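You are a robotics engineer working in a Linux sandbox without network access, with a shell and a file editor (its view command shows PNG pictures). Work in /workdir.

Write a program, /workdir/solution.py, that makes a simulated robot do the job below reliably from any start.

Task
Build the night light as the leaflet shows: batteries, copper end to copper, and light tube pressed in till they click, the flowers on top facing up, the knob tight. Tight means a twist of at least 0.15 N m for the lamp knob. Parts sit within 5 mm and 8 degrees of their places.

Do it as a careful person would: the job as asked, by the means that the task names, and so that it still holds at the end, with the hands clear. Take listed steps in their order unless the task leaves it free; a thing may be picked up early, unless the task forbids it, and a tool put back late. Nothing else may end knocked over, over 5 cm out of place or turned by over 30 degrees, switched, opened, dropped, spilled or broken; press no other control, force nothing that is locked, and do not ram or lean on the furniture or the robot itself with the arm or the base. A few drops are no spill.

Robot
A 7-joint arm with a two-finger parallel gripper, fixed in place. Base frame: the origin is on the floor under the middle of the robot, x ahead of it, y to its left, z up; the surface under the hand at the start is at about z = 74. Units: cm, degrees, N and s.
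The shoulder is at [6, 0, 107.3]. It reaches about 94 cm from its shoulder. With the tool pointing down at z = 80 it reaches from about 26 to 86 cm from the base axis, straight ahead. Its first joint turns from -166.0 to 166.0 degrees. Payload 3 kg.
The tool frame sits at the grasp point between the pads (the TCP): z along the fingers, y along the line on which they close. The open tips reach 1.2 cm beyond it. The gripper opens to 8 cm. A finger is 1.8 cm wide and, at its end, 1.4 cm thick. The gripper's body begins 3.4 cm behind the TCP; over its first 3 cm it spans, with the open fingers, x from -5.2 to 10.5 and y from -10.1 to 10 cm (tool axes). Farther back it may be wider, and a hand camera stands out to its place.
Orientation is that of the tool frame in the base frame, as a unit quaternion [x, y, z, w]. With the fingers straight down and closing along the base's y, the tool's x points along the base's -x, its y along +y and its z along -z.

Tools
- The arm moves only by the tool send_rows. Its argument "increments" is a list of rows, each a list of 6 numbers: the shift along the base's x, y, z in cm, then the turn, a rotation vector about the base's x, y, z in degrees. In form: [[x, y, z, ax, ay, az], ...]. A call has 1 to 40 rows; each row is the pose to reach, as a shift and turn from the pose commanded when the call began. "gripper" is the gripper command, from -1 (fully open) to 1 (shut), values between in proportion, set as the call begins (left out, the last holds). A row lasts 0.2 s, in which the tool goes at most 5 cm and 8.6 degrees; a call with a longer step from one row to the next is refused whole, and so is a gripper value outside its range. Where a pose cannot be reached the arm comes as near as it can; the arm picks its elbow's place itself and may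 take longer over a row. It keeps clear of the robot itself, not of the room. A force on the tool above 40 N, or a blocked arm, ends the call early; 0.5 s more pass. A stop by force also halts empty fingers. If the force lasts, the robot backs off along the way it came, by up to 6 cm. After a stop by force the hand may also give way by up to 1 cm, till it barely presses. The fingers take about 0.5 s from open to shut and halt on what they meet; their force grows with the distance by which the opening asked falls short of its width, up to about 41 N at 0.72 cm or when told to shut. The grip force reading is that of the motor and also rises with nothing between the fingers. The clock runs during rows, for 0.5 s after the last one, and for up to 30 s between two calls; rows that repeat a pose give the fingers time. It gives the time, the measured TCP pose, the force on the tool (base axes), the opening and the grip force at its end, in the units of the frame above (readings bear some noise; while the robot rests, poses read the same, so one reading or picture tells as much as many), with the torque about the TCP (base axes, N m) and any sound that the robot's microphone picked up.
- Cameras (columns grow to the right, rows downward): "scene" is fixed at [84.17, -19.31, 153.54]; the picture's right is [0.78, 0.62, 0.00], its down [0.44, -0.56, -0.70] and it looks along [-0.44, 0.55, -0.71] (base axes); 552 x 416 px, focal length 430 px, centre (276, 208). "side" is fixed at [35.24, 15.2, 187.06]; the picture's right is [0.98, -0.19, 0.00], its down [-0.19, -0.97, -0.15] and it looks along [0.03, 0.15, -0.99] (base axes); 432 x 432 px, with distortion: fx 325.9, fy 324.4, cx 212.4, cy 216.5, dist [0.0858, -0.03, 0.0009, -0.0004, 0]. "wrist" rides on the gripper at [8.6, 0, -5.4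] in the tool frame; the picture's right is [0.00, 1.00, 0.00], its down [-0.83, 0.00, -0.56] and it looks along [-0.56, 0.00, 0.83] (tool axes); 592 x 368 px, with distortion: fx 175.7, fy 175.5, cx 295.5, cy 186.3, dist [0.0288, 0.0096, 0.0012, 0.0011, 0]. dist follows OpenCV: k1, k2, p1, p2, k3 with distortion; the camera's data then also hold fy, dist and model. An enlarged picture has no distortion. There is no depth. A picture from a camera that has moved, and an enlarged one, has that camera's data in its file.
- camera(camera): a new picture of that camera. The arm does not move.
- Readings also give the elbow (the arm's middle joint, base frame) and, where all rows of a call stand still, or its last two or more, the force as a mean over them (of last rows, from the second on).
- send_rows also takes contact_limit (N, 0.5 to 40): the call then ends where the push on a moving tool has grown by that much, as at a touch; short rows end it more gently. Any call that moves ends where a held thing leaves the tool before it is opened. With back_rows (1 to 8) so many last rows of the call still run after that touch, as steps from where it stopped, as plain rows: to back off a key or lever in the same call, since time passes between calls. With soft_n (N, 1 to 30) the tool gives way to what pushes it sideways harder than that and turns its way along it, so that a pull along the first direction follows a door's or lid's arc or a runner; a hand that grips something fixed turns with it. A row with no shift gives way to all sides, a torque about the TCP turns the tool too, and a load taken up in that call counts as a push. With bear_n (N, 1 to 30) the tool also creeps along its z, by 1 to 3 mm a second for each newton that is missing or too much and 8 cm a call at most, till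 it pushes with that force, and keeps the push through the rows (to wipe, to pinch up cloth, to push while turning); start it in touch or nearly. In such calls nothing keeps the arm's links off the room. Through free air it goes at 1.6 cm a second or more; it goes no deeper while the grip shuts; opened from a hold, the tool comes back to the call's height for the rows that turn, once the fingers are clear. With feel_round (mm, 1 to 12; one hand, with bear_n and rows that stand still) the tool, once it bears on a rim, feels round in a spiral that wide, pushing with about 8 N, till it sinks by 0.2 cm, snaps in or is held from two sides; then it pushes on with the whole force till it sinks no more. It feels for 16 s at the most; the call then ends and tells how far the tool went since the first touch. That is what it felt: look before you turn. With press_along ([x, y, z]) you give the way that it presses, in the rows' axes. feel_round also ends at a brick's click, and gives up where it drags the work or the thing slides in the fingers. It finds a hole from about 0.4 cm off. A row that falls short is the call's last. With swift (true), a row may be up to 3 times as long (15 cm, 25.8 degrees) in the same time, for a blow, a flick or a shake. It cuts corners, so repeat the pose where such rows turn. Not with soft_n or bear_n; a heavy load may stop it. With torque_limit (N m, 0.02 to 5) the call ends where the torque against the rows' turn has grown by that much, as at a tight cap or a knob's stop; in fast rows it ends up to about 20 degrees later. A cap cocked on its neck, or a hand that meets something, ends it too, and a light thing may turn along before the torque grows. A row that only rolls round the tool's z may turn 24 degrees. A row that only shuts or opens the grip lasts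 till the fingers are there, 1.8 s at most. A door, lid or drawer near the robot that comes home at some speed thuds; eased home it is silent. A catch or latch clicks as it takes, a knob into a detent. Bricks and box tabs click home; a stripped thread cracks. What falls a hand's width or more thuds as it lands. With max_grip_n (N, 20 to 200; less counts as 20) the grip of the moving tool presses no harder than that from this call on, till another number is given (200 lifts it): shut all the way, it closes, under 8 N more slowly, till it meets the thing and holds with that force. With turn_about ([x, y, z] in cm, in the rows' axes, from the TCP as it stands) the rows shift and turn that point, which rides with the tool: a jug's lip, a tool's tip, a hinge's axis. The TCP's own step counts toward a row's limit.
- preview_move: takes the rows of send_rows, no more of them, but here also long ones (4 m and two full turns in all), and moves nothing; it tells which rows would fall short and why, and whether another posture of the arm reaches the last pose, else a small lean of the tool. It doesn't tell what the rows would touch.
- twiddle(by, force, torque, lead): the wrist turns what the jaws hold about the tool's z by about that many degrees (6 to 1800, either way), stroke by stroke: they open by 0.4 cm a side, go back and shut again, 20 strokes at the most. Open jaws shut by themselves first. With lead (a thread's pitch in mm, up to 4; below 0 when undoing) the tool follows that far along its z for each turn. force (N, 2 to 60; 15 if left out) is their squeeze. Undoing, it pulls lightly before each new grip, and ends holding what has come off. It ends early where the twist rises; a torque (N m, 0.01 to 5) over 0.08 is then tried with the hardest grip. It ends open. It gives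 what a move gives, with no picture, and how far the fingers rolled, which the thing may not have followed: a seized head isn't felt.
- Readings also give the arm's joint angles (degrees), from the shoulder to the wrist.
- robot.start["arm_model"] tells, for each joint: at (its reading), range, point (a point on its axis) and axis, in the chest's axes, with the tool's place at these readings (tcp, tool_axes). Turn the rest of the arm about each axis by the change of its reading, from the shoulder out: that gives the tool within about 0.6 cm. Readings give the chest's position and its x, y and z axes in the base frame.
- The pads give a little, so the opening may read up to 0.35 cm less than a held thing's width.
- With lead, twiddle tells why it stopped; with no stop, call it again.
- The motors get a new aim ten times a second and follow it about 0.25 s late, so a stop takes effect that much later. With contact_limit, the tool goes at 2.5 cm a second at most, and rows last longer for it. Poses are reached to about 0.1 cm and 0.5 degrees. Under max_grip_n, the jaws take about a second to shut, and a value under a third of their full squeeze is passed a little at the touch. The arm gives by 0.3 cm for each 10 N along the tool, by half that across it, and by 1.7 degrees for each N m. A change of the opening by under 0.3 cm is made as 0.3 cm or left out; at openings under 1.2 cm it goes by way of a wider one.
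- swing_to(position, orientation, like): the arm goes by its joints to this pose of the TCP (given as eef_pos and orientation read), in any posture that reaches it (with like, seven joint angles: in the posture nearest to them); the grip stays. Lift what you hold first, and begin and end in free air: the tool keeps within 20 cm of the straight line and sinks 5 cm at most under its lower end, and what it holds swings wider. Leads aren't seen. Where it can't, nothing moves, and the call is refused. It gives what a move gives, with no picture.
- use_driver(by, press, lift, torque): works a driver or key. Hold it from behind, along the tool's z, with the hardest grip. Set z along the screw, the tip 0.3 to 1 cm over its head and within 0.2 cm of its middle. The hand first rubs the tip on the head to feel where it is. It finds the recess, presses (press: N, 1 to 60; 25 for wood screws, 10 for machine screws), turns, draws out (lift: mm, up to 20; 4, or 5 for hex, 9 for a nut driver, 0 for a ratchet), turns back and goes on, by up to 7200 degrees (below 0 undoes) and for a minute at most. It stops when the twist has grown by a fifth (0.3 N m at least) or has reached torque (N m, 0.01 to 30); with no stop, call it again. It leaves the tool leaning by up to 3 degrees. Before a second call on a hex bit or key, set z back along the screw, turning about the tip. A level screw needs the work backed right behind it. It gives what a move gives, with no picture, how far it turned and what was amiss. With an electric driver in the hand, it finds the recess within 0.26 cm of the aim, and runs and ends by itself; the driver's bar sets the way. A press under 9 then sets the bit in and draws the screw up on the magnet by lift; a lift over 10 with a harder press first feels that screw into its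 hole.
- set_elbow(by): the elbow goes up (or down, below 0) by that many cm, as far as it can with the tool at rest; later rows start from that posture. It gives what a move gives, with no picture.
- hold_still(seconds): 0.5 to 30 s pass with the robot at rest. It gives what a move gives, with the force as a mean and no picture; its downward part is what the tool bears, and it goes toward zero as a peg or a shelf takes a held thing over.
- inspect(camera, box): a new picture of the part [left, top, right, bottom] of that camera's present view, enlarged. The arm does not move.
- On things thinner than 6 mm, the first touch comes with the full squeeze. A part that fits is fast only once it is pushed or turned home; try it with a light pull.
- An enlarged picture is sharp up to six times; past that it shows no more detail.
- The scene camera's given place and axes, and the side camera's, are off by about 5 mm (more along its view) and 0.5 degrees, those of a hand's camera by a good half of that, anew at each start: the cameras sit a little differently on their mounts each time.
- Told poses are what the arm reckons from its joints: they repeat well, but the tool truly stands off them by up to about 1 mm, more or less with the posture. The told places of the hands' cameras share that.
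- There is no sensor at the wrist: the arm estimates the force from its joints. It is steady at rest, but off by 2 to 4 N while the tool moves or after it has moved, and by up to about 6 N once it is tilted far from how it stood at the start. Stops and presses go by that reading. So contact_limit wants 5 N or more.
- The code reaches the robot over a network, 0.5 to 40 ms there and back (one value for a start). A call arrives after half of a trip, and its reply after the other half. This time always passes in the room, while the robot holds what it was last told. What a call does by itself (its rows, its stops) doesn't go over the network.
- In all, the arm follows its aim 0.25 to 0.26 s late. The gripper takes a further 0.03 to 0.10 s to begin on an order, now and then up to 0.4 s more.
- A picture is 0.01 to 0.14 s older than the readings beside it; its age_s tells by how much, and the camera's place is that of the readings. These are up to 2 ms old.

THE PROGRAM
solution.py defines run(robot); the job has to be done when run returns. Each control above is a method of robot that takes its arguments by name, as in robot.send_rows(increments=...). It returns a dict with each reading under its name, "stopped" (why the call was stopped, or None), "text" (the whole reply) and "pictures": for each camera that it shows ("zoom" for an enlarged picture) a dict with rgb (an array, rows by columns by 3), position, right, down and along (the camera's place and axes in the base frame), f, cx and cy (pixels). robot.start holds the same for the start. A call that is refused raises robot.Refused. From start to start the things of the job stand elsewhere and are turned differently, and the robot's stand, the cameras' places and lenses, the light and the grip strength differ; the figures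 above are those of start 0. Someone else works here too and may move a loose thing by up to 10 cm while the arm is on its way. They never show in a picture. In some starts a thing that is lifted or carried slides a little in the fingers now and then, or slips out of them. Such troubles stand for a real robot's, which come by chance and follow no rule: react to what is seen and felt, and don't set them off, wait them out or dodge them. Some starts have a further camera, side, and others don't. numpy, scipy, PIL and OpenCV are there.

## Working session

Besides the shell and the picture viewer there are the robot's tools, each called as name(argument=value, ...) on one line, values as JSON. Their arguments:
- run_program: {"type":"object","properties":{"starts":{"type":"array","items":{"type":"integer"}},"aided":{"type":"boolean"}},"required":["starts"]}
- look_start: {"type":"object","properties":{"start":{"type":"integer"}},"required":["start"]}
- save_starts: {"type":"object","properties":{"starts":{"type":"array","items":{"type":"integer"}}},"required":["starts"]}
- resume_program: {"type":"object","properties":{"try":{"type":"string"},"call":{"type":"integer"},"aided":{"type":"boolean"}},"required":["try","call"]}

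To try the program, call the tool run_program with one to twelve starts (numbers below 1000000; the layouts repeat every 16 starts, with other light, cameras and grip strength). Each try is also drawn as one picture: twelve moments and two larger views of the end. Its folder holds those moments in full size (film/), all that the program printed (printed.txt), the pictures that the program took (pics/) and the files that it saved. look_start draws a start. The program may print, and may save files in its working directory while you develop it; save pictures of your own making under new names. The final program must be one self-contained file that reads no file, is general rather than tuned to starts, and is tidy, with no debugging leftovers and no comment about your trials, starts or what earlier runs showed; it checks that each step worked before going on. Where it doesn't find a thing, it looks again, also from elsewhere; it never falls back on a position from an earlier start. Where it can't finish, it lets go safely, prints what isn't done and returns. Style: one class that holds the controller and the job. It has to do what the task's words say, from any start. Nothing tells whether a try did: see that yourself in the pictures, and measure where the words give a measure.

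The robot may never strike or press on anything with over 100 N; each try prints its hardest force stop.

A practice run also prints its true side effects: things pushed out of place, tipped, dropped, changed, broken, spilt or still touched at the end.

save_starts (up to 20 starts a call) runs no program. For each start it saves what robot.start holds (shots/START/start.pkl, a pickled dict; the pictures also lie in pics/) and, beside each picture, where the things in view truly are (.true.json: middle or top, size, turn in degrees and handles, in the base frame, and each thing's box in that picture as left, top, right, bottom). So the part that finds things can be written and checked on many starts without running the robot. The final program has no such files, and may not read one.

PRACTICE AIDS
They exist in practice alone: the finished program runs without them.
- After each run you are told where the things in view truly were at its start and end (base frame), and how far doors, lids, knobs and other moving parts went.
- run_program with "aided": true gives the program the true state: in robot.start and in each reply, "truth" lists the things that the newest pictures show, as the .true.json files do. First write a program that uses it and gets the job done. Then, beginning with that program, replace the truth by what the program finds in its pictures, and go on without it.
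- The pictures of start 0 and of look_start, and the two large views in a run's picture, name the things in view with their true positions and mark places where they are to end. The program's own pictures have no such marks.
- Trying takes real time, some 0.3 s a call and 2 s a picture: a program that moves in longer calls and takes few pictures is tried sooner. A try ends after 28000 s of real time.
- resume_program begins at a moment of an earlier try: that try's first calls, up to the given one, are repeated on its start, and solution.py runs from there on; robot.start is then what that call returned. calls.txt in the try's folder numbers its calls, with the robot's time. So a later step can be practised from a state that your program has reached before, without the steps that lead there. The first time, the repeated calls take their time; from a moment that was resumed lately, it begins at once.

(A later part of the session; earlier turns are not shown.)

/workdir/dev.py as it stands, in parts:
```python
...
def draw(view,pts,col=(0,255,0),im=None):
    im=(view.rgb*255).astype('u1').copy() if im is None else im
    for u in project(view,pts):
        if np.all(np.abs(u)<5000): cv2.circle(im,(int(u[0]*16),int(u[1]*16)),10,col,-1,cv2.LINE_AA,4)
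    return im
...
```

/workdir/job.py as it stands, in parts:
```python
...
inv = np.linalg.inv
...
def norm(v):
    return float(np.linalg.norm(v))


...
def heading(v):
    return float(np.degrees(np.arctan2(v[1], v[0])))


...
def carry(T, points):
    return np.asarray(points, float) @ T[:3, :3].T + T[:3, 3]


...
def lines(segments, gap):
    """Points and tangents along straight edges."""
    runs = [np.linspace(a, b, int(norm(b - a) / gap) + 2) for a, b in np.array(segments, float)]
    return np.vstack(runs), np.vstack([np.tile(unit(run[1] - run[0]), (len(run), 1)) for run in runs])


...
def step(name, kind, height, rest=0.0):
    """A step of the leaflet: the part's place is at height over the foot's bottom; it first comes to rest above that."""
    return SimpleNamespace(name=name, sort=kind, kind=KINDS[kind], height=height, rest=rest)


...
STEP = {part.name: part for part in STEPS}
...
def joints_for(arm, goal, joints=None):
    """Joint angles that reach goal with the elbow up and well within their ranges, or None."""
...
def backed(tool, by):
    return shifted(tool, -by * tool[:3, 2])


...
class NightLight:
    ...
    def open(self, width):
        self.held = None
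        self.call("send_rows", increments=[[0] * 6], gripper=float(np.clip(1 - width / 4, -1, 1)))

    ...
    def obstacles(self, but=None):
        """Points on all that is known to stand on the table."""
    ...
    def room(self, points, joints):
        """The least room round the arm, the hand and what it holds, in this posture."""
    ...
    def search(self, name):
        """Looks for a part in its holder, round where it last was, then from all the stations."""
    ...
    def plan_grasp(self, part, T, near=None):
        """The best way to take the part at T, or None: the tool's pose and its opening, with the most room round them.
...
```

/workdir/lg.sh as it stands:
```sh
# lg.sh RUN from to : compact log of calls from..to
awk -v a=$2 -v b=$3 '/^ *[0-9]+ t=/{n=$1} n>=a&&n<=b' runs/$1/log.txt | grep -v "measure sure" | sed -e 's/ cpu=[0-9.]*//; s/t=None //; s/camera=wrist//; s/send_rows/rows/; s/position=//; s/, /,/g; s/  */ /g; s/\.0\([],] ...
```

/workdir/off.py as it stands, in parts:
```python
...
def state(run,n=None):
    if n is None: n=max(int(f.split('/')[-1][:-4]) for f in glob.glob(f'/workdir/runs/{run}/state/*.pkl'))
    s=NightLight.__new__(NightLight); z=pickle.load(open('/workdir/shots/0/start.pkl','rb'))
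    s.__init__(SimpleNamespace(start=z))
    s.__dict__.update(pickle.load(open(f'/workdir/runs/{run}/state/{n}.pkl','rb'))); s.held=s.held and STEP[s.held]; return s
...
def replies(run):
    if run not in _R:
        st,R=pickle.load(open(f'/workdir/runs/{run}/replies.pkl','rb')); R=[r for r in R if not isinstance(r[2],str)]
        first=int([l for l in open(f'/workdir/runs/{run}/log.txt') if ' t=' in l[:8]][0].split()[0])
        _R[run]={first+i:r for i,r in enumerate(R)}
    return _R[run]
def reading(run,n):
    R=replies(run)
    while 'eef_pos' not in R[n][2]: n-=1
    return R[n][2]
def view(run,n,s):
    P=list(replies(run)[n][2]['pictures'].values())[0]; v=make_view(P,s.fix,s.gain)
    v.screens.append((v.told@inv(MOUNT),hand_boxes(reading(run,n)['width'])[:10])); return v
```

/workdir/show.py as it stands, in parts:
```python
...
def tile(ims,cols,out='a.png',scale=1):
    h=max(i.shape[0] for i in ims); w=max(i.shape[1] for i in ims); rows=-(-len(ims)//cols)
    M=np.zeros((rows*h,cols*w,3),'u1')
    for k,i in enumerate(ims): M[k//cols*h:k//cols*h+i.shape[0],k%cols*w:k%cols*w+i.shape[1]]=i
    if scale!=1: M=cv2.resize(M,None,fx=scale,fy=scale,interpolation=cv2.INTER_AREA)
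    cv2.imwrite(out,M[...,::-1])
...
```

```bash
cd /workdir; grep -n "===" runs/032_start61/log.txt | head; sh lg.sh 032_start61 1 110 170 | tail -70
```

```text
124:=== do first battery (state 42)
127:=== recover (state 43)
129:=== do first battery (state 44)
132:=== recover (state 45)
134:=== do first battery (state 46)
137:=== recover (state 47)
139:=== do first battery (state 48)
142:=== recover (state 49)
144:=== do first battery (state 50)
147:=== recover (state 51)
 remember green ring [57.83 19.36 75.51] axis [-0. -0. 1.] | ERR [-0.07 0.06 -0.19] truth yaw -149.0 tilt 0
 30 inspect 
 fit0 measure score 0.76 at [59.4 12.56 75.52] axis [-0.01 -0. 1. ]
 remember blue ring [59.4 12.56 75.52] axis [-0. -0. 1.] | ERR [-0. -0.04 -0.18] truth yaw -160.0 tilt 0
 31 inspect 
 fit0 measure score 0.45 at [75.99 52.31 75.8 ] axis [ 0.56 -0.82 -0.06]
 32 t=37.1 swing_to [19.8,48,108] like=[74,-8,-0,127,0,62,-0] -> p=[19.75,48.04,107.98] F=[1.2,1.5,1.3] w=8.02 
 33 camera 
 34 inspect 
 fit0 measure score 0.77 at [24.89 63.12 75.45] axis [-0.7 0.71 0. ]
 remember first battery [24.89 63.12 75.45] axis [-0.7 0.71 0. ] | ERR [ 0.03 -0.22 -0.05] truth yaw 44.0 tilt 0
 35 inspect 
 fit0 measure score 0.82 at [11.25 69.99 75.27] axis [-0.87 0.49 0.02]
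 remember second battery [11.25 69.99 75.27] axis [-0.87 0.49 0.02] | ERR [-0.1 -0.04 -0.24] truth yaw 60.0 tilt 0
 36 inspect 
 fit0 measure score 0.87 at [20.46 81. 74.67] axis [0. 0. 1.]
 remember cover [20.46 81. 74.67] axis [0. 0. 1.] | ERR [-0.14 -0.1 -0.11] truth yaw 63.0 tilt 0
 37 inspect 
 fit0 measure score 0.13 at [49.12 32.87 87.7 ] axis [-0.02 0.01 1. ]
 fit1 measure score 0.14 at [50.97 32.02 87.64] axis [0.03 0.01 1. ]
 38 inspect 
 fit0 measure score 0.22 at [46.06 48.49 87.78] axis [ 0.01 -0.01 1. ]
 39 inspect 
 fit0 measure score 0.22 at [45.92 48.48 87.67] axis [-0.01 -0. 1. ]
 fit1 measure score 0.16 at [44.5 48.04 87.7 ] axis [0.02 0.01 1. ]
 40 inspect 
 fit0 measure score 0.74 at [28.15 59.25 87.49] axis [0.01 0.01 1. ]
 remember tube [28.15 59.25 87.49] axis [0. 0. 1.] | ERR [-0.05 -0.05 -0.01] truth yaw -52.0 tilt 0
 41 inspect 
 fit0 measure score 0.69 at [20.46 66.82 75.33] axis [ 0. -0.03 1. ]
 remember washer [20.46 66.82 75.33] axis [ 0. -0. 1.] | ERR [-0.04 0.22 -0.57] truth yaw -52.0 tilt 0
 42 inspect 
 fit0 measure score 0.84 at [30.51 75. 74.89] axis [-0.01 -0.02 1. ]
 remember knob [30.51 75. 74.89] axis [-0. -0. 1.]
=== do first battery (state 42)
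 43 t=69.9 rows n=1 to=[0,0,0,0,0,0] gripper=0.2 -> p=[19.8,47.99,107.96] F=[1.1,1.9,1.1] w=3.15 
!!! first battery there is no clear way for the arm
=== recover (state 43)
 44 t=70.9 rows n=1 to=[0,0,0,0,0,0] gripper=-0.06 -> p=[19.8,47.99,107.96] F=[1.1,1.9,1] w=4.26 
=== do first battery (state 44)
 45 t=96.0 rows n=1 to=[0,0,0,0,0,0] gripper=0.2 -> p=[19.8,47.99,107.96] F=[1.1,1.9,1] w=3.15 
!!! first battery there is no clear way for the arm
=== recover (state 45)
 46 t=97.0 rows n=1 to=[0,0,0,0,0,0] gripper=-0.06 -> p=[19.8,47.99,107.96] F=[1.1,1.9,1] w=4.26 
=== do first battery (state 46)
 47 t=122.5 rows n=1 to=[0,0,0,0,0,0] gripper=0.2 -> p=[19.8,47.99,107.96] F=[1.1,1.9,1] w=3.15 
!!! first battery there is no clear way for the arm
=== recover (state 47)
 48 t=123.4 rows n=1 to=[0,0,0,0,0,0] gripper=-0.06 -> p=[19.8,47.99,107.96] F=[1,1.9,1] w=4.26 
=== do first battery (state 48)
 49 t=149.0 rows n=1 to=[0,0,0,0,0,0] gripper=0.2 -> p=[19.8,47.99,107.96] F=[1,1.9,1.1] w=3.15 
!!! first battery there is no clear way for the arm
=== recover (state 49)
 50 t=150.0 rows n=1 to=[0,0,0,0,0,0] gripper=-0.06 -> p=[19.8,47.99,107.96] F=[1,1.9,1] w=4.26 
=== do first battery (state 50)
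 51 t=175.6 rows n=1 to=[0,0,0,0,0,0] gripper=0.2 -> p=[19.8,47.99,107.96] F=[1.1,1.9,1.1] w=3.15 
!!! first battery there is no clear way for the arm
=== recover (state 51)
 52 t=176.8 rows n=1 to=[0,0,0,0,0,0] gripper=-0.06 -> p=[19.8,47.99,107.96] F=[1.1,1.9,1.2] w=4.26 
=== do first battery (state 52)
 53 t=197.7 rows n=1 to=[0,0,0,0,0,0] gripper=0.2 -> p=[19.8,47.99,107.96] F=[1.2,1.9,1.2] w=3.15 
!!! first battery there is no clear way for the arm
=== recover (state 53)
 54 t=198.7 rows n=1 to=[0,0,0,0,0,0] gripper=-0.06 -> p=[19.8,47.99,107.96] F=[1.2,1.8,1.2] w=4.26 
=== do first battery (state 54)
 55 t=220.9 rows n=1 to=[0,0,0,0,0,0] gripper=0.2 -> p=[19.8,47.99,107.96] F=[1.2,1.8,1.2] w=3.15 
!!! first battery there is no clear way for the arm
=== recover (state 55)
 56 t=221.7 rows n=1 to=[0,0,0,0,0,0] gripper=-0.06 -> p=[19.8,47.99,107.96] F=[1.2,1.8,1.2] w=4.26 
 57 t=222.8 swing_to [20,48,108] like=[74,-8,-0,127,0,62,-0] -> p=[20.04,47.98,107.99] F=[0.5,2.1,0.2] w=4.26 
```

```bash
cd /workdir; export OMP_NUM_THREADS=1; cat lay.py synth.py; cat > t11.py <<'E'
from off import *
import time
s=state('032_start61',42)
for k,T in s.loose.items(): print(k,T[:3,3],T[:3,2])
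print(s.lamp[:3,3],s.leaflet[:3,3])
p=STEP['first battery']
t=time.time(); g=s.plan_grasp(p,s.loose[p.name]); print(g,time.time()-t)
pts=s.obstacles(); s.reading['width']=g.opening
for by in (0,4,9,12,15):
    q=joints_for(s.arm,backed(g.tool,by)); print(by,q,None if q is None else s.room(pts,q))
p=STEP['second battery']
t=time.time(); g=s.plan_grasp(p,s.loose[p.name]); print(g,time.time()-t)
E
python3 t11.py
```

```text
from t6 import *
COL={'red':(220,0,0),'orange':(255,140,0),'yellow':(200,200,0),'green':(0,160,0),'blue':(0,0,255),'first':(0,170,255),'second':(0,170,255),'cover':(150,150,150),'tube':(160,120,0),'washer':(255,0,255),'knob':(0,0,0),'mirror':(140,0,0),'flower':(90,0,120)}
def drawscene(s,title='',k=3.3):
    im=np.full((330,330,3),255,np.uint8); P=lambda p:(int((p[0]+2)*k),int(330-(p[1]+8)*k))
    for r in (40,60,80): cv2.circle(im,P(s.arm.points[0]),int(r*k),(225,225,225),1)
    for p in carry(s.lamp,FOOT.skin): cv2.circle(im,P(p),1,(60,60,60),-1)
    if s.leaflet is not None: cv2.line(im,P(carry(s.leaflet,(-21,0,0))),P(carry(s.leaflet,(21,0,0))),(0,0,0),2)
    for n,T in s.loose.items():
        for p in carry(T,STEP[n].kind.shape.skin): cv2.circle(im,P(p),1,COL[n.split()[0]],-1)
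    cv2.putText(im,title,(4,320),0,.5,(0,0,0),1); cv2.rectangle(im,(0,0),(329,329),(0,0,0),1); return im
if __name__=='__main__':
    ims=[]; seen={}
    for d in sorted(glob.glob('runs/02[3459]_start*')):
        n=int(d.split('start')[1])%16; f=sorted(glob.glob(d+'/state/*.pkl'),key=lambda f:int(f.split('/')[-1][:-4]))
        if f: seen[n]=(d[5:],int(f[0].split('/')[-1][:-4]))
    print(seen)
    for n in sorted(seen): ims.append(drawscene(state(*seen[n]),str(n)))
    show.tile(ims,4,'a.png',1)
"""offline: random layouts like the known ones; can every part be taken and placed?"""
from off import *
import time,lay
BASE=[('029_start32',39),('024_start2',46),('029_start35',41),('023_start4',42),('029_start38',42),('029_start41',47),('029_start33',40),('025_start11',39),('029_start44',44),('029_start45',41),('029_start46',45),('029_start47',40),('029_start37',40),('024_start7',39),('029_start40',42),('029_start42',60)]
def make(seed):
    rng=np.random.default_rng(seed); s=state(*BASE[seed%16]); s.misses=[]
    rack=pose(s.homes[DISCS[0]][:3,:3],(s.homes[DISCS[0]][:3,3]+s.homes[DISCS[3]][:3,3])/2); s.slots=[s.homes[n] for n in DISCS]
    for n in ['first battery','second battery','knob']+[f'{c} ring' for c in RING_COLOURS if c!='orange']: s.loose.pop(n,None)
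    left=unit((s.lamp-rack)[:3,3]@rack[:3,0]*rack[:3,0]); mid=(s.loose['tube'][:3,3]+s.loose['washer'][:3,3])/2
    for n in ['first battery','second battery','knob']+[f'{c} ring' for c in RING_COLOURS if c!='orange']:
        for _ in range(500):
            R=turn(Z,rng.uniform(0,360))
            if 'ring' in n: p=rack[:3,3]+left*(rng.uniform(6,17) if rng.random()<.75 else rng.uniform(-8,6))+rack[:3,2]*rng.uniform(-17,17); z=75.7
            else: p=mid+turn(Z,rng.uniform(0,360))@(rng.uniform(0,13),0,0); z=75.5 if 'batt' in n else 75.8; R=R@turn(X,90) if 'batt' in n else R
            T=pose(R,[*p[:2],z]); sk=carry(T,STEP[n].kind.shape.skin)
            if cdist(sk[:,:2],s.obstacles()[:,:2]).min()>1.3 and norm((p-s.arm.points[0])[:2])<88: s.remember(n,T); break
    return s
def trial(s):
    out=[]
    for k,part in enumerate(STEPS):
        if part.name in s.loose:
            t0=time.time(); T=s.loose[part.name]; G=s.plan_grasp(part,T); note=''
            if G is None and 'ring' in part.name:
                waiting=[n for n in DISCS if n in s.loose]
                for n,slot in zip(waiting,s.slots): s.loose[n]=slot
                G=s.plan_grasp(part,T); note='(room made)'
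            if G is None: out.append(f'{part.name}: FAIL')
            else:
                ih=squared(part.kind,inv(G.tool)@T); s.loose.pop(part.name); p=s.plan_placing(part,ih,berth_in_lamp(part,s.lamp,s.built))
                if p is None or G.room<.3 or note: out.append(f'{part.name}{note}: room {G.room:.2f} cost {G.cost:.1f} {"" if p else "aside"}')
            s.loose.pop(part.name,None)
        s.built.append(inv(s.lamp)@berth_in_lamp(part,s.lamp,s.built).seats[0])
    return out
if __name__=='__main__':
    for seed in range(int(sys.argv[1]),int(sys.argv[2])):
        t0=time.time(); print(seed,' | '.join(trial(make(seed))),f'{time.time()-t0:.0f}s',flush=True)
mirror disc 1 [65.64 11.56 80.96] [-0.72 -0.69 -0.  ]
mirror disc 2 [69.7  15.42 80.97] [-0.72 -0.69 -0.  ]
mirror disc 3 [73.76 19.28 80.98] [-0.72 -0.69 -0.  ]
mirror disc 4 [77.82 23.14 80.98] [-0.72 -0.69 -0.  ]
flower disc [81.88 26.99 80.99] [-0.72 -0.69 -0.  ]
red ring [64.47  5.57 75.1 ] [-0.27 -0.25  0.93]
orange ring [71.85 41.89 75.15] [0. 0. 1.]
yellow ring [62.73 29.79 75.4 ] [-0. -0.  1.]
green ring [57.83 19.36 75.51] [-0. -0.  1.]
blue ring [59.4  12.56 75.52] [-0. -0.  1.]
first battery [24.89 63.12 75.45] [-0.7   0.71  0.  ]
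second battery [11.25 69.99 75.27] [-0.87  0.49  0.02]
cover [20.46 81.   74.67] [0. 0. 1.]
tube [28.15 59.25 87.49] [0. 0. 1.]
washer [20.46 66.82 75.33] [ 0. -0.  1.]
knob [30.51 75.   74.89] [-0. -0.  1.]
[55.99 51.78 73.63] [68.45 58.93 74.  ]
namespace(cost=np.float64(11.585082296062724), awkward=np.float64(2.0514983079649944), tool=array([[-0.69,  0.69,  0.21, 24.46],
       [ 0.66,  0.72, -0.2 , 63.38],
       [-0.29, -0.  , -0.96, 76.37],
       [ 0.  ,  0.  ,  0.  ,  1.  ]]), opening=np.float64(3.2), room=1.0015948296504398) 22.476192474365234
0 [104.91  56.2  -33.7   90.02  18.09  51.18 113.  ] -1.854536063315237
4 None None
9 None None
12 None None
15 None None
namespace(cost=np.float64(0.16254435904281953), awkward=np.float64(0.0), tool=array([[-0.49, -0.87, -0.01, 11.26],
       [-0.87,  0.49,  0.  , 69.98],
       [ 0.  ,  0.01, -1.  , 76.22],
       [ 0.  ,  0.  ,  0.  ,  1.  ]]), opening=np.float64(6.68), room=3.0530460538585076) 0.22216153144836426
```

View /workdir/shots/13/pics/000_scene.png

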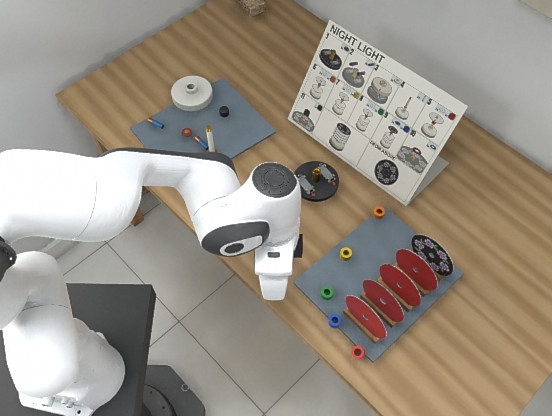

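```bash
cd /workdir; export OMP_NUM_THREADS=1; grep -nE "===|\*\*\*|!!!" runs/032_start56/log.txt | cut -c1-110 | tail -42; grep -n "remember orange" runs/032_start56/log.txt | cut -c1-150
```

```text
104:=== do first battery (state 40)
156:=== do second battery (state 76)
208:=== do cover (state 112)
209:*** MOVED cover
294:=== do tube (state 171)
319:*** DROPPED tube
321:!!! tube it slipped out of the fingers
322:=== recover (state 186)
324:=== do tube (state 187)
643:=== do red ring (state 324)
666:*** DROPPED red ring
668:!!! red ring it slipped out of the fingers
669:=== recover (state 339)
671:=== do red ring (state 340)
725:=== do mirror disc 1 (state 375)
765:=== do orange ring (state 402)
766:!!! orange ring there is no way to take it
767:=== recover (state 402)
770:=== do orange ring (state 404)
795:!!! orange ring something is in the way of the fingers
796:=== recover (state 417)
799:=== do orange ring (state 419)
800:!!! orange ring there is no way to take it
801:=== recover (state 419)
803:=== do orange ring (state 420)
810:!!! orange ring there is no way to take it
811:=== recover (state 423)
813:=== do orange ring (state 424)
820:!!! orange ring there is no way to take it
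821:=== recover (state 427)
823:=== do orange ring (state 428)
830:!!! orange ring there is no way to take it
831:=== recover (state 431)
833:=== do orange ring (state 432)
840:!!! orange ring there is no way to take it
841:=== recover (state 435)
52:     remember orange ring [78.   44.97 74.85] axis [-0. -0.  1.] | ERR [ 0.2   0.17 -0.05] truth yaw 64.0 tilt 0
777:     remember orange ring [77.86 44.91 74.81] axis [0. 0. 1.] | ERR [ 0.06  0.11 -0.09] truth yaw 64.0 tilt 0
785:     remember orange ring [77.8  44.85 74.9 ] axis [-0. -0.  1.] | ERR [-0.    0.05  0.  ] truth yaw 64.0 tilt 0
792:     remember orange ring [77.82 44.84 74.96] axis [-0. -0.  1.] | ERR [0.02 0.04 0.06] truth yaw 64.0 tilt 0
809:     remember orange ring [77.87 44.88 74.82] axis [-0. -0.  1.] | ERR [ 0.07  0.08 -0.08] truth yaw 64.0 tilt 0
819:     remember orange ring [77.86 44.89 74.83] axis [-0. -0.  1.] | ERR [ 0.06  0.09 -0.07] truth yaw 64.0 tilt 0
829:     remember orange ring [77.86 44.89 74.83] axis [0. 0. 1.] | ERR [ 0.06  0.09 -0.07] truth yaw 64.0 tilt 0
839:     remember orange ring [77.87 44.9  74.82] axis [0. 0. 1.] | ERR [ 0.07  0.1  -0.08] truth yaw 64.0 tilt 0
```

View /workdir/shots/8/pics/000_scene.png

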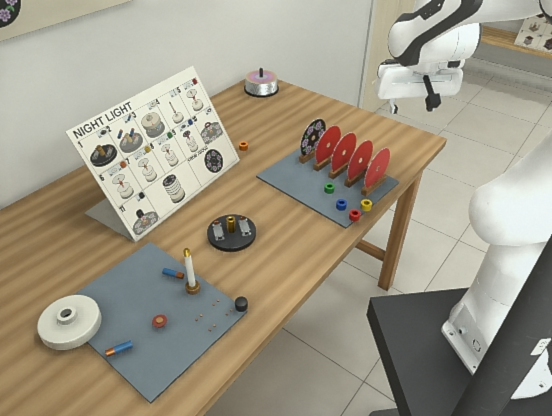

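```bash
cd /workdir; export OMP_NUM_THREADS=1; sh lg.sh 032_start56 402 424 200; cat > t11.py <<'E'
from off import *
import time
for run,n in (('032_start56',404),('029_start40',42),('024_start8',None)):
    try: s=state(run,n)
    except Exception as e: print(e); continue
    print(run,s.leaflet[:3,3],heading(s.leaflet[:3,0]),[t for r in replies(run).values() for t in r[2].get('truth',[]) if 'leaf' in t['name']][:1])
    T=s.loose.get('orange ring')
    if T is not None: print(T[:3,3],carry(inv(s.leaflet),T[:3,3]))
E
python3 t11.py; ls runs | tr '\n' ' '
```

```text
 402 inspect 
 fit0 measure score 0.76 at [39.63 50.72 81.59] axis [ 0. 0. -1.]
=== do orange ring (state 402)
!!! orange ring there is no way to take it
=== recover (state 402)
 403 t=608.6 rows n=1 to=[0,0,0,0,0,0] gripper=0.4 -> p=[42.02,42.76,95.34] F=[0.8,-0.9,-2.6] w=2.4 
 404 t=610.5 rows n=7 to=[1.26,-4.01,0.02,0,0,0] -> p=[43.28,38.82,95.36] F=[1.4,-0.8,-3.8] w=2.4 
=== do orange ring (state 404)
 405 t=613.4 swing_to [51.1,39.4,91.9] like=[28,31,-0,102,48,77,-32] -> p=[51.07,39.44,91.92] F=[-0.5,-0.3,-4.6] w=2.4 
 406 t=615.2 swing_to [69.1,39.4,97.5] like=[32,41,0,72,0,67,0] -> p=[69.1,39.34,97.46] F=[-1.8,0,-2.3] w=2.4 
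 407 camera 
 408 inspect 
 fit0 measure score 0.82 at [77.86 44.91 74.81] axis [-0.01 -0.01 1. ]
 remember orange ring [77.86 44.91 74.81] axis [0. 0. 1.] | ERR [ 0.06 0.11 -0.09] truth yaw 64.0 tilt 0
 409 t=646.4 rows n=1 to=[0,0,0,0,0,0] gripper=-0.9 -> p=[69.06,39.36,97.48] F=[-1.9,-0.2,-2.2] w=7.56 
 410 t=649.5 swing_to [74.5,41.8,84] like=[30,55,0,73,23,36,-56] -> p=[74.57,41.82,84.01] F=[0.1,-1.3,-1.5] w=7.56 
 411 inspect 
 fit0 measure score 0.82 at [77.8 44.85 74.9 ] axis [-0. -0.01 1. ]
 fit1 measure score 0.82 at [77.8 44.85 74.9 ] axis [-0. -0.01 1. ]
 remember orange ring [77.8 44.85 74.9 ] axis [-0. -0. 1.] | ERR [-0. 0.05 0. ] truth yaw 64.0 tilt 0
 412 t=680.3 rows n=1 to=[0.27,0.5,-0.36,-1.99,2.04,-1.62] -> p=[74.84,42.28,83.6] F=[-0.5,-0.7,-1.3] w=7.56 
 413 t=682.8 rows n=10 to=[0.58,1.64,-4.66,0.26,0.12,0.03] contact_limit=6 -> p=[75.41,43.91,78.96] F=[0.3,-1.3,-2.2] w=7.56 
 414 t=683.5 rows n=1 to=[0.01,0.01,-0.02,-0.25,0.06,-0.01] -> p=[75.41,43.9,78.97] F=[0.2,-1.5,-2.5] w=7.56 
 415 inspect 
 fit0 measure score 0.85 at [77.82 44.84 74.96] axis [-0. -0.01 1. ]
 remember orange ring [77.82 44.84 74.96] axis [-0. -0. 1.] | ERR [0.02 0.04 0.06] truth yaw 64.0 tilt 0
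 416 t=684.4 rows n=1 to=[0.14,0.41,-1.22,-0.15,0.12,0.01] -> p=[75.6,44.31,77.83] F=[1.5,-3,-2] w=7.56 
 417 t=685.7 rows n=6 to=[0.2,0.7,-2.15,0.26,0.12,0.03] contact_limit=6 -> p=[75.57,44.52,77.33] F=[1.2,-0.7,-2.8] w=7.56 stopped in row 4: the force on the tool changed by as much as was asked
!!! orange ring something is in the way of the fingers
=== recover (state 417)
 418 t=686.4 rows n=1 to=[0,0,0,0,0,0] gripper=-1.0 -> p=[75.57,44.52,77.32] F=[1.1,-0.6,-2.9] w=7.95 
 419 t=688.3 rows n=7 to=[0,0,13.16,0,0,0] -> p=[75.53,44.48,90.38] F=[-0.7,-1.2,-2.2] w=7.95 
=== do orange ring (state 419)
!!! orange ring there is no way to take it
=== recover (state 419)
 420 t=719.0 rows n=1 to=[0,0,0,0,0,0] gripper=-1.0 -> p=[75.54,44.5,90.43] F=[-0.5,-1.2,-1.4] w=7.95 
=== do orange ring (state 420)
 421 t=721.8 swing_to [68.9,39.3,97.5] like=[32,41,0,73,0,67,0] -> p=[68.92,39.3,97.49] F=[-0.5,-1.9,-1.1] w=7.95 
 422 camera 
 423 inspect 
 fit0 measure score 0.79 at [77.87 44.88 74.82] axis [-0.01 -0.01 1. ]
 remember orange ring [77.87 44.88 74.82] axis [-0. -0. 1.] | ERR [ 0.07 0.08 -0.08] truth yaw 64.0 tilt 0
!!! orange ring there is no way to take it
=== recover (state 423)
 424 t=752.8 rows n=1 to=[0,0,0,0,0,0] gripper=-1.0 -> p=[68.92,39.3,97.46] F=[-0.3,-2,-0.8] w=7.95 
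=== do orange ring (state 424)
032_start56 [61.04 60.63 74.  ] -45.49209963109583 []
029_start40 [60.81 60.69 74.  ] -45.33839543878052 []
[77.66 45.06 74.79] [22.96  1.23 -0.37]
024_start8 [61.06 60.67 74.  ] -45.48524517931813 []
002_start0 003_start2 004_start0 005_start0 006_start0 006_start3 006_start5 006_start7 007_start0 008_start17 008_start18 008_start20 008_start22 008_start24 008_start25 008_start26 008_start27 008_start28 008_start29 008_start30 008_start31 009_start0 010_start0 011_start0 012_start0 013_start0 014_start0 015_start0 016_start0 017_start0 018_start0 019_start0 020_start0 020_start1 020_start2 021_start0 021_start2 021_start3 021_start4 021_start5 021_start6 022_start5 023_start0 023_start2 023_start3 023_start4 023_start6 023_start9 024_start1 024_start11 024_start12 024_start13 024_start14 024_start15 024_start2 024_start21 024_start3 024_start7 024_start8 024_start9 025_start1 025_start10 025_start11 025_start13 025_start3 025_start9 026_start10 027_start10 028_start4 029_start32 029_start33 029_start35 029_start37 029_start38 029_start40 029_start41 029_start42 029_start44 029_start45 029_start46 029_start47 031_start48 032_start48 032_start49 032_start50 032_start51 032_start52 032_start53 032_start54 032_start55 032_start56 032_start59 032_start60 032_start61 
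```

```bash
cd /workdir; export OMP_NUM_THREADS=1; a=$(grep "=== do orange" runs/029_start40/log.txt | head -1| tr -dc 0-9); sh lg.sh 029_start40 $a $((a+14)) 200 | grep -v fit; cat > t11.py <<'E'
from off import *
s=state('032_start56',404)
ims=[]
for n in (407,408,411,415):
    v=view('032_start56',n,s)
    pts=np.vstack([np.linspace((21,0,0),(21,15,0),40),np.linspace((21,0,0),(10,0,0),40)])
    ims.append(draw(v,carry(s.leaflet,pts)))
show.tile(ims,2,'a.png',1)
E
python3 t11.py
```

```text
 229 inspect 
=== do orange ring (state 229)
 230 t=307.4 rows n=1 to=[0,0,0,0,0,0] gripper=-0.9 -> p=[42.12,42.88,95.26] F=[3.1,-2.4,-4.2] w=7.59 
 231 t=309.7 swing_to [55.3,43,91] like=[29,34,-0,100,61,67,-61] -> p=[55.33,42.98,90.96] F=[1.8,-5.3,-3.3] w=7.59 
 232 t=311.3 swing_to [74.8,41.6,95.9] like=[29,47,-1,70,22,50,-59] -> p=[74.83,41.65,95.89] F=[-0.2,-2.8,-0.4] w=7.59 
 233 t=312.4 swing_to [74.8,41.6,83.9] like=[29,57,-0,69,25,41,-64] -> p=[74.89,41.61,83.93] F=[1.4,-3.3,-0.7] w=7.59 
 234 inspect 
 remember orange ring [77.8 44.81 74.91] axis [0. 0. 1.] | ERR [0. 0.01 0.01] truth yaw 64.0 tilt 0
 235 t=328.8 rows n=1 to=[0.23,-0.8,-0.72,4.1,-0.8,2.98] -> p=[75.09,40.79,83.22] F=[3.2,-2.9,-1.2] w=7.59 
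 236 t=331.5 rows n=11 to=[0.44,2.19,-4.49,0.11,0.42,0.08] contact_limit=6 -> p=[75.52,43.03,78.77] F=[0.6,-4.4,-0.3] w=7.59 
 237 t=332.2 rows n=1 to=[0.01,-0.05,-0.04,-0.04,-0.18,0.19] -> p=[75.54,42.99,78.72] F=[0.8,-3.2,-0.3] w=7.59 
 238 inspect 
 remember orange ring [77.79 44.73 74.95] axis [0. 0. 1.] | ERR [-0.01 -0.07 0.05] truth yaw 64.0 tilt 0
 239 t=333.0 rows n=1 to=[0.09,0.49,-1.08,-0.09,-0.07,0.12] -> p=[75.61,43.41,77.64] F=[1.4,-3.8,-1.4] w=7.59 
 240 t=335.0 rows n=6 to=[0.19,1.02,-1.97,-0.08,0.04,-0.35] contact_limit=6 -> p=[75.76,44.4,75.79] F=[-0.1,-2.5,0.2] w=7.59 stopped in row 6: the force on the tool changed by as much as was asked
 241 t=336.1 rows n=1 to=[0,0,0,0,0,0] gripper=1.0 max_grip_n=200 -> p=[75.84,44.38,75.8] F=[1.4,-2,-0.4] w=2.69 
 242 t=337.6 rows n=5 to=[0,0,3,0,0,0] -> p=[75.82,44.33,78.79] F=[1.2,-3.7,-2.8] w=2.69 
 243 t=338.5 rows n=1 to=[0,0,3,0,0,0] -> p=[75.77,44.39,81.88] F=[1.1,-1.9,-2.1] w=2.69 
```

View /workdir/a.png

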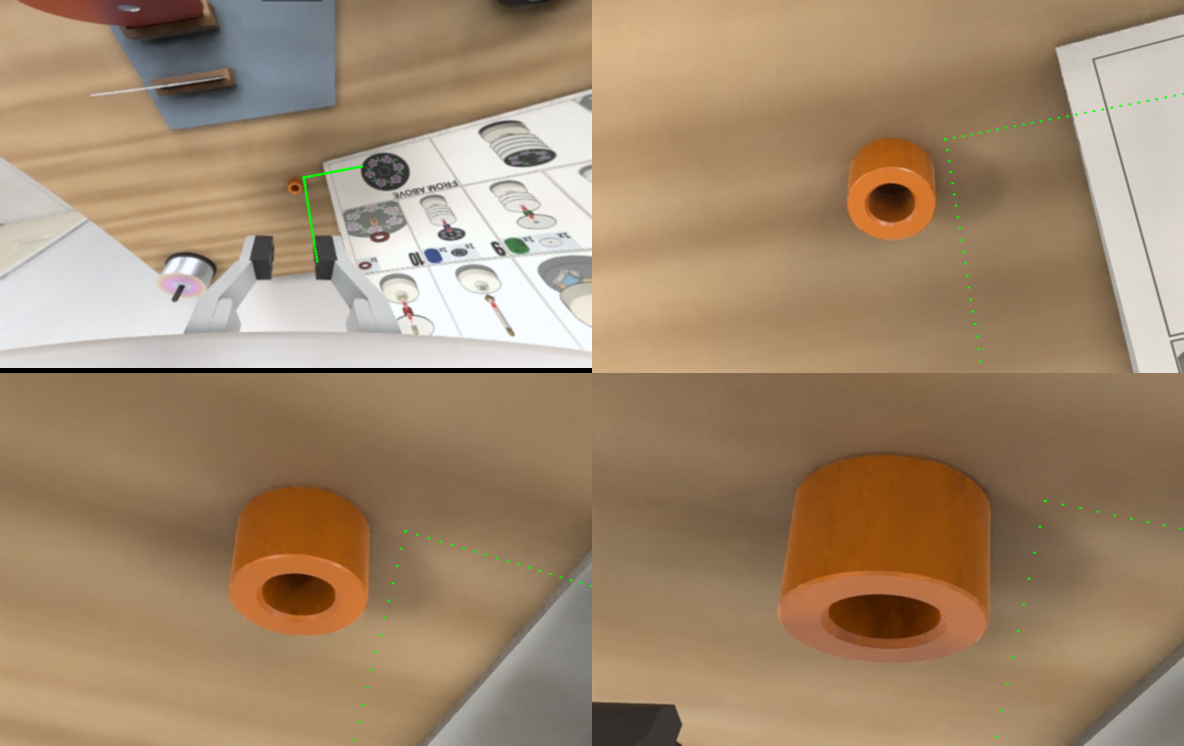

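```bash
cd /workdir; export OMP_NUM_THREADS=1; cat > t11.py <<'E'
import re,glob,numpy as np
np.set_printoptions(precision=1,suppress=True)
tot=0
for f in sorted(glob.glob('runs/02[3-9]*/log.txt')+glob.glob('runs/03*/log.txt')):
    prev=None; step=''
    for l in open(f):
        if l.startswith('==='): step=l[4:].split('(')[0]
        m=re.search(r'p=(\[.*?\]) F=(\[.*?\])',l)
        if not m: continue
        p,F=map(lambda x:np.array(eval(x)),m.groups())
        if 'contact_limit' in l:
            tot+=1
            if 'changed by' in l:
                to=np.array(eval(re.search(r'to=(\[.*?\])',l).group(1)))[:3]; d=to/np.linalg.norm(to)
                print(f[5:-8],l.split()[0],step[3:18],'len %.1f left %.2f'%(np.linalg.norm(to),np.linalg.norm(to)-(p-prev[0])@d),'push %.1f'%(-(F-prev[1])@d),F-prev[1],'r %.0f'%np.hypot(p[0]-6,p[1]),l[l.find('w='):][:6])
        prev=(p,F)
print(tot)
E
python3 t11.py | cut -c1-130 | tail -70
```

```text
024_start8 261 orange ring  len 4.2 left 2.96 push -0.1 [-0.8 -2.3 -0.1] r 60 w=2.65
024_start8 293 mirror disc 2  len 4.3 left 3.73 push 0.2 [-0.1 -0.3  0.2] r 58 w=0.1 
025_start1 208 cover  len 3.0 left 1.95 push 0.8 [-1.8  2.2  0.9] r 74 w=3.4 
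025_start1 215 cover  len 1.1 left 0.24 push 0.3 [-0.9 -0.6  0.3] r 74 w=3.4 
025_start1 353 mirror disc 2  len 4.6 left 4.63 push -2.0 [-2.4 -1.  -1.9] r 72 w=0.1 
025_start1 454 green ring  len 3.2 left 0.74 push 1.9 [ 1.8 -2.   1.9] r 74 w=2.73
025_start10 148 cover  len 3.0 left 0.11 push 2.3 [-1.8 -1.1  2.3] r 58 w=3.51
025_start11 274 mirror disc 2  len 3.7 left 0.77 push -1.6 [ 1.5 -1.9 -1.6] r 58 w=0.1 
025_start13 65 over  len 0.3 left 0.26 push -6.0 [ 0.1  1.  -6.1] r 44 w=1.28
025_start13 81 over  len 0.3 left 0.28 push -5.4 [-0.8  1.8 -5.1] r 44 w=1.28
025_start13 85 over  len 0.3 left 0.32 push -4.7 [-0.7  2.5 -4.1] r 44 w=1.28
025_start13 98 over  len 0.2 left 0.22 push -5.9 [-0.4  0.5 -6.2] r 44 w=1.28
025_start13 196 cover  len 2.9 left 0.11 push 3.3 [-0.8 -1.4  3.3] r 72 w=3.5 
025_start13 264 red ring  len 3.3 left 1.71 push -0.2 [-0.8  0.4 -0.2] r 72 w=2.61
025_start13 316 over  len 4.0 left 1.28 push -0.6 [ 1.2  0.6 -0.6] r 61 w=0.06
025_start3 169 cover  len 3.0 left 0.07 push -0.4 [ 0.8  0.1 -0.4] r 57 w=3.4 
025_start3 194 tube  len 0.2 left 0.07 push 0.9 [-0.1  0.3  0.9] r 57 w=1.32
025_start3 281 orange ring  len 8.1 left 5.17 push 0.8 [1.1 0.9 0.8] r 56 w=2.7 
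025_start3 287 orange ring  len 4.3 left 1.46 push -2.4 [ 0.3 -1.2 -2.4] r 56 w=2.7 
025_start9 226 mirror disc 1  len 4.4 left 0.90 push -0.8 [-0.7 -1.  -0.8] r 76 w=0.11
025_start9 285 mirror disc 2  len 4.3 left 0.90 push -0.5 [ 1.6  1.6 -0.5] r 76 w=0.11
025_start9 343 mirror disc 3  len 2.9 left 0.53 push -1.8 [ 3.1  0.5 -1.8] r 76 w=0.11
029_start32 137 cover  len 3.0 left 0.06 push 2.4 [1.1 1.2 2.4] r 64 w=3.41
029_start35 208 red ring  len 3.4 left 2.35 push -1.5 [ 1.  -0.8 -1.5] r 57 w=2.74
029_start40 240 orange ring  len 2.2 left 0.12 push 0.9 [-1.5  1.3  1.6] r 83 w=7.59
029_start40 280 mirror disc 2  len 4.3 left 3.50 push -1.0 [ 2.1 -0.6 -1. ] r 58 w=0.1 
029_start41 157 cover  len 3.0 left 1.73 push 2.6 [-0.3 -0.4  2.6] r 78 w=3.53
029_start41 164 cover  len 0.8 left 0.36 push 0.6 [-1.4 -0.3  0.6] r 78 w=3.53
029_start41 251 mirror disc 1  len 4.4 left 2.13 push -0.1 [ 0.8 -1.3 -0.1] r 76 w=0.1 
029_start41 258 mirror disc 1  len 1.5 left 0.01 push 0.1 [1.3 2.7 0.1] r 76 w=0.1 
029_start41 330 over  len 4.0 left 1.37 push -1.2 [ 0.6  0.4 -1.2] r 65 w=0.03
029_start41 361 mirror disc 2  len 4.2 left 3.39 push 0.6 [-0.6  0.   0.6] r 76 w=0.1 
029_start41 457 green ring  len 4.0 left 2.20 push -0.7 [-2.8 -0.5 -0.7] r 60 w=0.07
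029_start41 506 over  len 0.3 left 0.30 push -3.9 [ 0.8 -0.3 -3.9] r 65 w=0.07
029_start41 570 mirror disc 4  len 0.8 left 0.45 push -1.8 [-2.  -1.3 -2. ] r 76 w=0.1 
029_start41 604 blue ring  len 2.4 left 0.65 push 0.3 [1.2 0.5 0.3] r 78 w=2.59
029_start42 258 tube  len 0.2 left 0.06 push 1.5 [-0.2 -0.1  1.6] r 58 w=1.33
029_start42 370 mirror disc 2  len 4.4 left 2.35 push 1.0 [ 0.9 -0.2  1. ] r 56 w=0.11
029_start42 529 blue ring  len 2.4 left 0.11 push 2.4 [-0.9 -1.   2.4] r 58 w=2.7 
029_start44 144 cover  len 3.0 left 0.06 push 0.5 [1.  0.  0.5] r 70 w=3.46
029_start44 282 mirror disc 2  len 4.2 left 2.72 push 0.2 [-0.2  1.2  0.2] r 68 w=0.1 
029_start46 142 cover  len 3.0 left 0.21 push 0.9 [-2.6 -0.6  0.9] r 61 w=3.43
029_start46 196 red ring  len 3.2 left 0.36 push 1.2 [-1.7  1.6  1.2] r 61 w=2.74
029_start46 310 yellow ring  len 3.2 left 2.48 push 1.2 [-1.2 -1.   1.2] r 61 w=2.64
029_start46 401 mirror disc 4  len 0.9 left 0.20 push 0.7 [-3.2  0.6  0.4] r 59 w=0.1 
029_start46 429 blue ring  len 2.5 left 1.60 push -1.1 [ 0.   1.5 -1.1] r 61 w=2.64
029_start46 498 knob  len 2.2 left 0.06 push 0.3 [-1.2 -0.3  0.3] r 42 w=4.55
029_start47 94 second battery  len 2.2 left 0.16 push 0.8 [-1.2  0.5  1. ] r 55 w=6.7 
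032_start48 323 mirror disc 2  len 4.3 left 1.75 push -0.4 [ 1.   1.1 -0.4] r 63 w=0.09
032_start48 379 yellow ring  len 3.9 left 2.11 push -0.6 [-1.4 -2.5 -0.8] r 64 w=2.62
032_start48 494 blue ring  len 2.4 left 0.11 push 2.0 [ 0.7 -0.3  2. ] r 65 w=2.69
032_start49 173 cover  len 3.0 left 1.77 push -2.2 [-0.3 -1.3 -2.2] r 74 w=3.42
032_start49 180 cover  len 0.8 left 0.52 push 1.5 [-1.1 -0.2  1.6] r 74 w=3.42
032_start49 186 cover  len 0.5 left 0.57 push -3.7 [ 0.2  2.9 -3.3] r 74 w=3.4 
032_start49 198 cover  len 2.9 left 0.08 push 2.1 [0.1 0.  2.1] r 74 w=3.4 
032_start49 370 orange ring  len 3.3 left 0.80 push 2.1 [-1.2 -1.3  2.1] r 74 w=2.64
032_start49 403 mirror disc 2  len 4.2 left 2.25 push -1.4 [-1.7 -2.2 -1.4] r 72 w=0.09
032_start55 356 mirror disc 1  len 4.3 left 1.07 push 0.6 [1.1 1.  0.6] r 57 w=0.09
032_start55 692 over  len 4.0 left 0.23 push 2.1 [ 0.1 -0.8  2.1] r 75 w=0.09
032_start56 141 cover  len 3.0 left 0.51 push 3.2 [-0.3 -0.9  3.2] r 61 w=3.39
032_start56 146 cover  len 0.4 left 0.39 push -7.2 [ 0.7 -0.8 -7.2] r 61 w=3.39
032_start56 164 cover  len 3.0 left 0.42 push -0.4 [ 0.   0.1 -0.4] r 61 w=3.39
032_start56 365 red ring  len 6.8 left 1.23 push 1.5 [-2.9 -1.9  1.5] r 60 w=2.67
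032_start56 417 orange ring  len 2.3 left 1.73 push -1.4 [-0.3  2.3 -0.8] r 83 w=7.56
032_start59 207 red ring  len 3.3 left 0.69 push -3.4 [-1.  -0.3 -3.4] r 60 w=2.62
032_start59 287 orange ring  len 3.6 left 0.42 push -2.1 [-0.5 -1.9 -2.2] r 60 w=2.65
032_start60 166 cover  len 3.0 left 0.21 push -0.1 [-0.1  2.5 -0.1] r 70 w=3.45
032_start60 247 red ring  len 3.7 left 0.15 push -6.3 [ 0.4  3.2 -6.4] r 70 w=2.64
032_start60 317 orange ring  len 3.2 left 0.08 push 1.5 [ 0.3 -1.7  1.5] r 70 w=2.7 
1183
```

```bash
cd /workdir; export OMP_NUM_THREADS=1; cat > t12.py <<'E'
from off import *
import json
for n in range(16):
    for f in glob.glob(f'shots/{n}/pics/*.true.json'):
        j=json.load(open(f)); L=j if isinstance(j,list) else j.get('things',j)
        c=[t for t in L if 'leaflet' in t['name']]
        if c: print(n,{k:v for k,v in c[0].items() if k in('centre','size','yaw','tilt','middle','top')}); break
E
python3 t12.py
```

```text
(no output)
```

```bash
cd /workdir; export OMP_NUM_THREADS=1; grep -l leaflet shots/*/pics/*.true.json start0/pics/*.json 2>/dev/null| head; cat > t12.py <<'E'
from off import *
seen={}
for d in sorted(glob.glob('runs/029_start*')+glob.glob('runs/032_start*')+glob.glob('runs/024_start*')):
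    run=d[5:]; k=int(run.split('start')[1])%16
    if k in seen: continue
    try: st,R=pickle.load(open(d+'/replies.pkl','rb'))
    except Exception as e: continue
    c=[t for r in R if not isinstance(r[2],str) for t in r[2].get('truth',[]) if 'leaflet' in t['name']]
    if c: seen[k]=c[0]; print(run,c[0])
pickle.dump(seen,open('leaf_truth.pkl','wb'))
E
time python3 t12.py
```

```text
real	0m11.735s
user	0m4.527s
sys	0m4.778s
```

```bash
cd /workdir; export OMP_NUM_THREADS=1; cat > t12.py <<'E'
from off import *
def first_state(run): return min(int(f.split('/')[-1][:-4]) for f in glob.glob(f'runs/{run}/state/*.pkl'))
def cams(run,upto): return [n for n,r in replies(run).items() if r[0]=='camera' and n<upto]
EDGE=[((-21,0,0),(21,0,0)),((-21,0,0),(-21,32.3,0)),((21,0,0),(21,32.3,0)),((-21,32.3,0),(21,32.3,0))]
if __name__=='__main__':
  ims=[]
  for run in sys.argv[1:]:
    n0=first_state(run); s=state(run,n0); c=cams(run,n0); print(run,c)
    v=view(run,c[3],s); ims.append(draw(v,carry(s.leaflet,lines(EDGE,.7)[0])))
  show.tile(ims,2,'a.png',1)
E
python3 t12.py 032_start56 032_start48 032_start49 032_start50 032_start51 032_start61
```

```text
032_start56 [3, 4, 7, 10, 12, 16, 32]
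032_start48 [3, 4, 7, 10, 12, 16, 31]
032_start49 [3, 4, 7, 10, 12, 16, 34]
032_start50 [3, 4, 7, 10, 12, 16, 34, 43]
032_start51 [3, 4, 7, 10, 12, 16, 30]
032_start61 [3, 4, 7, 10, 12, 16, 33]
```

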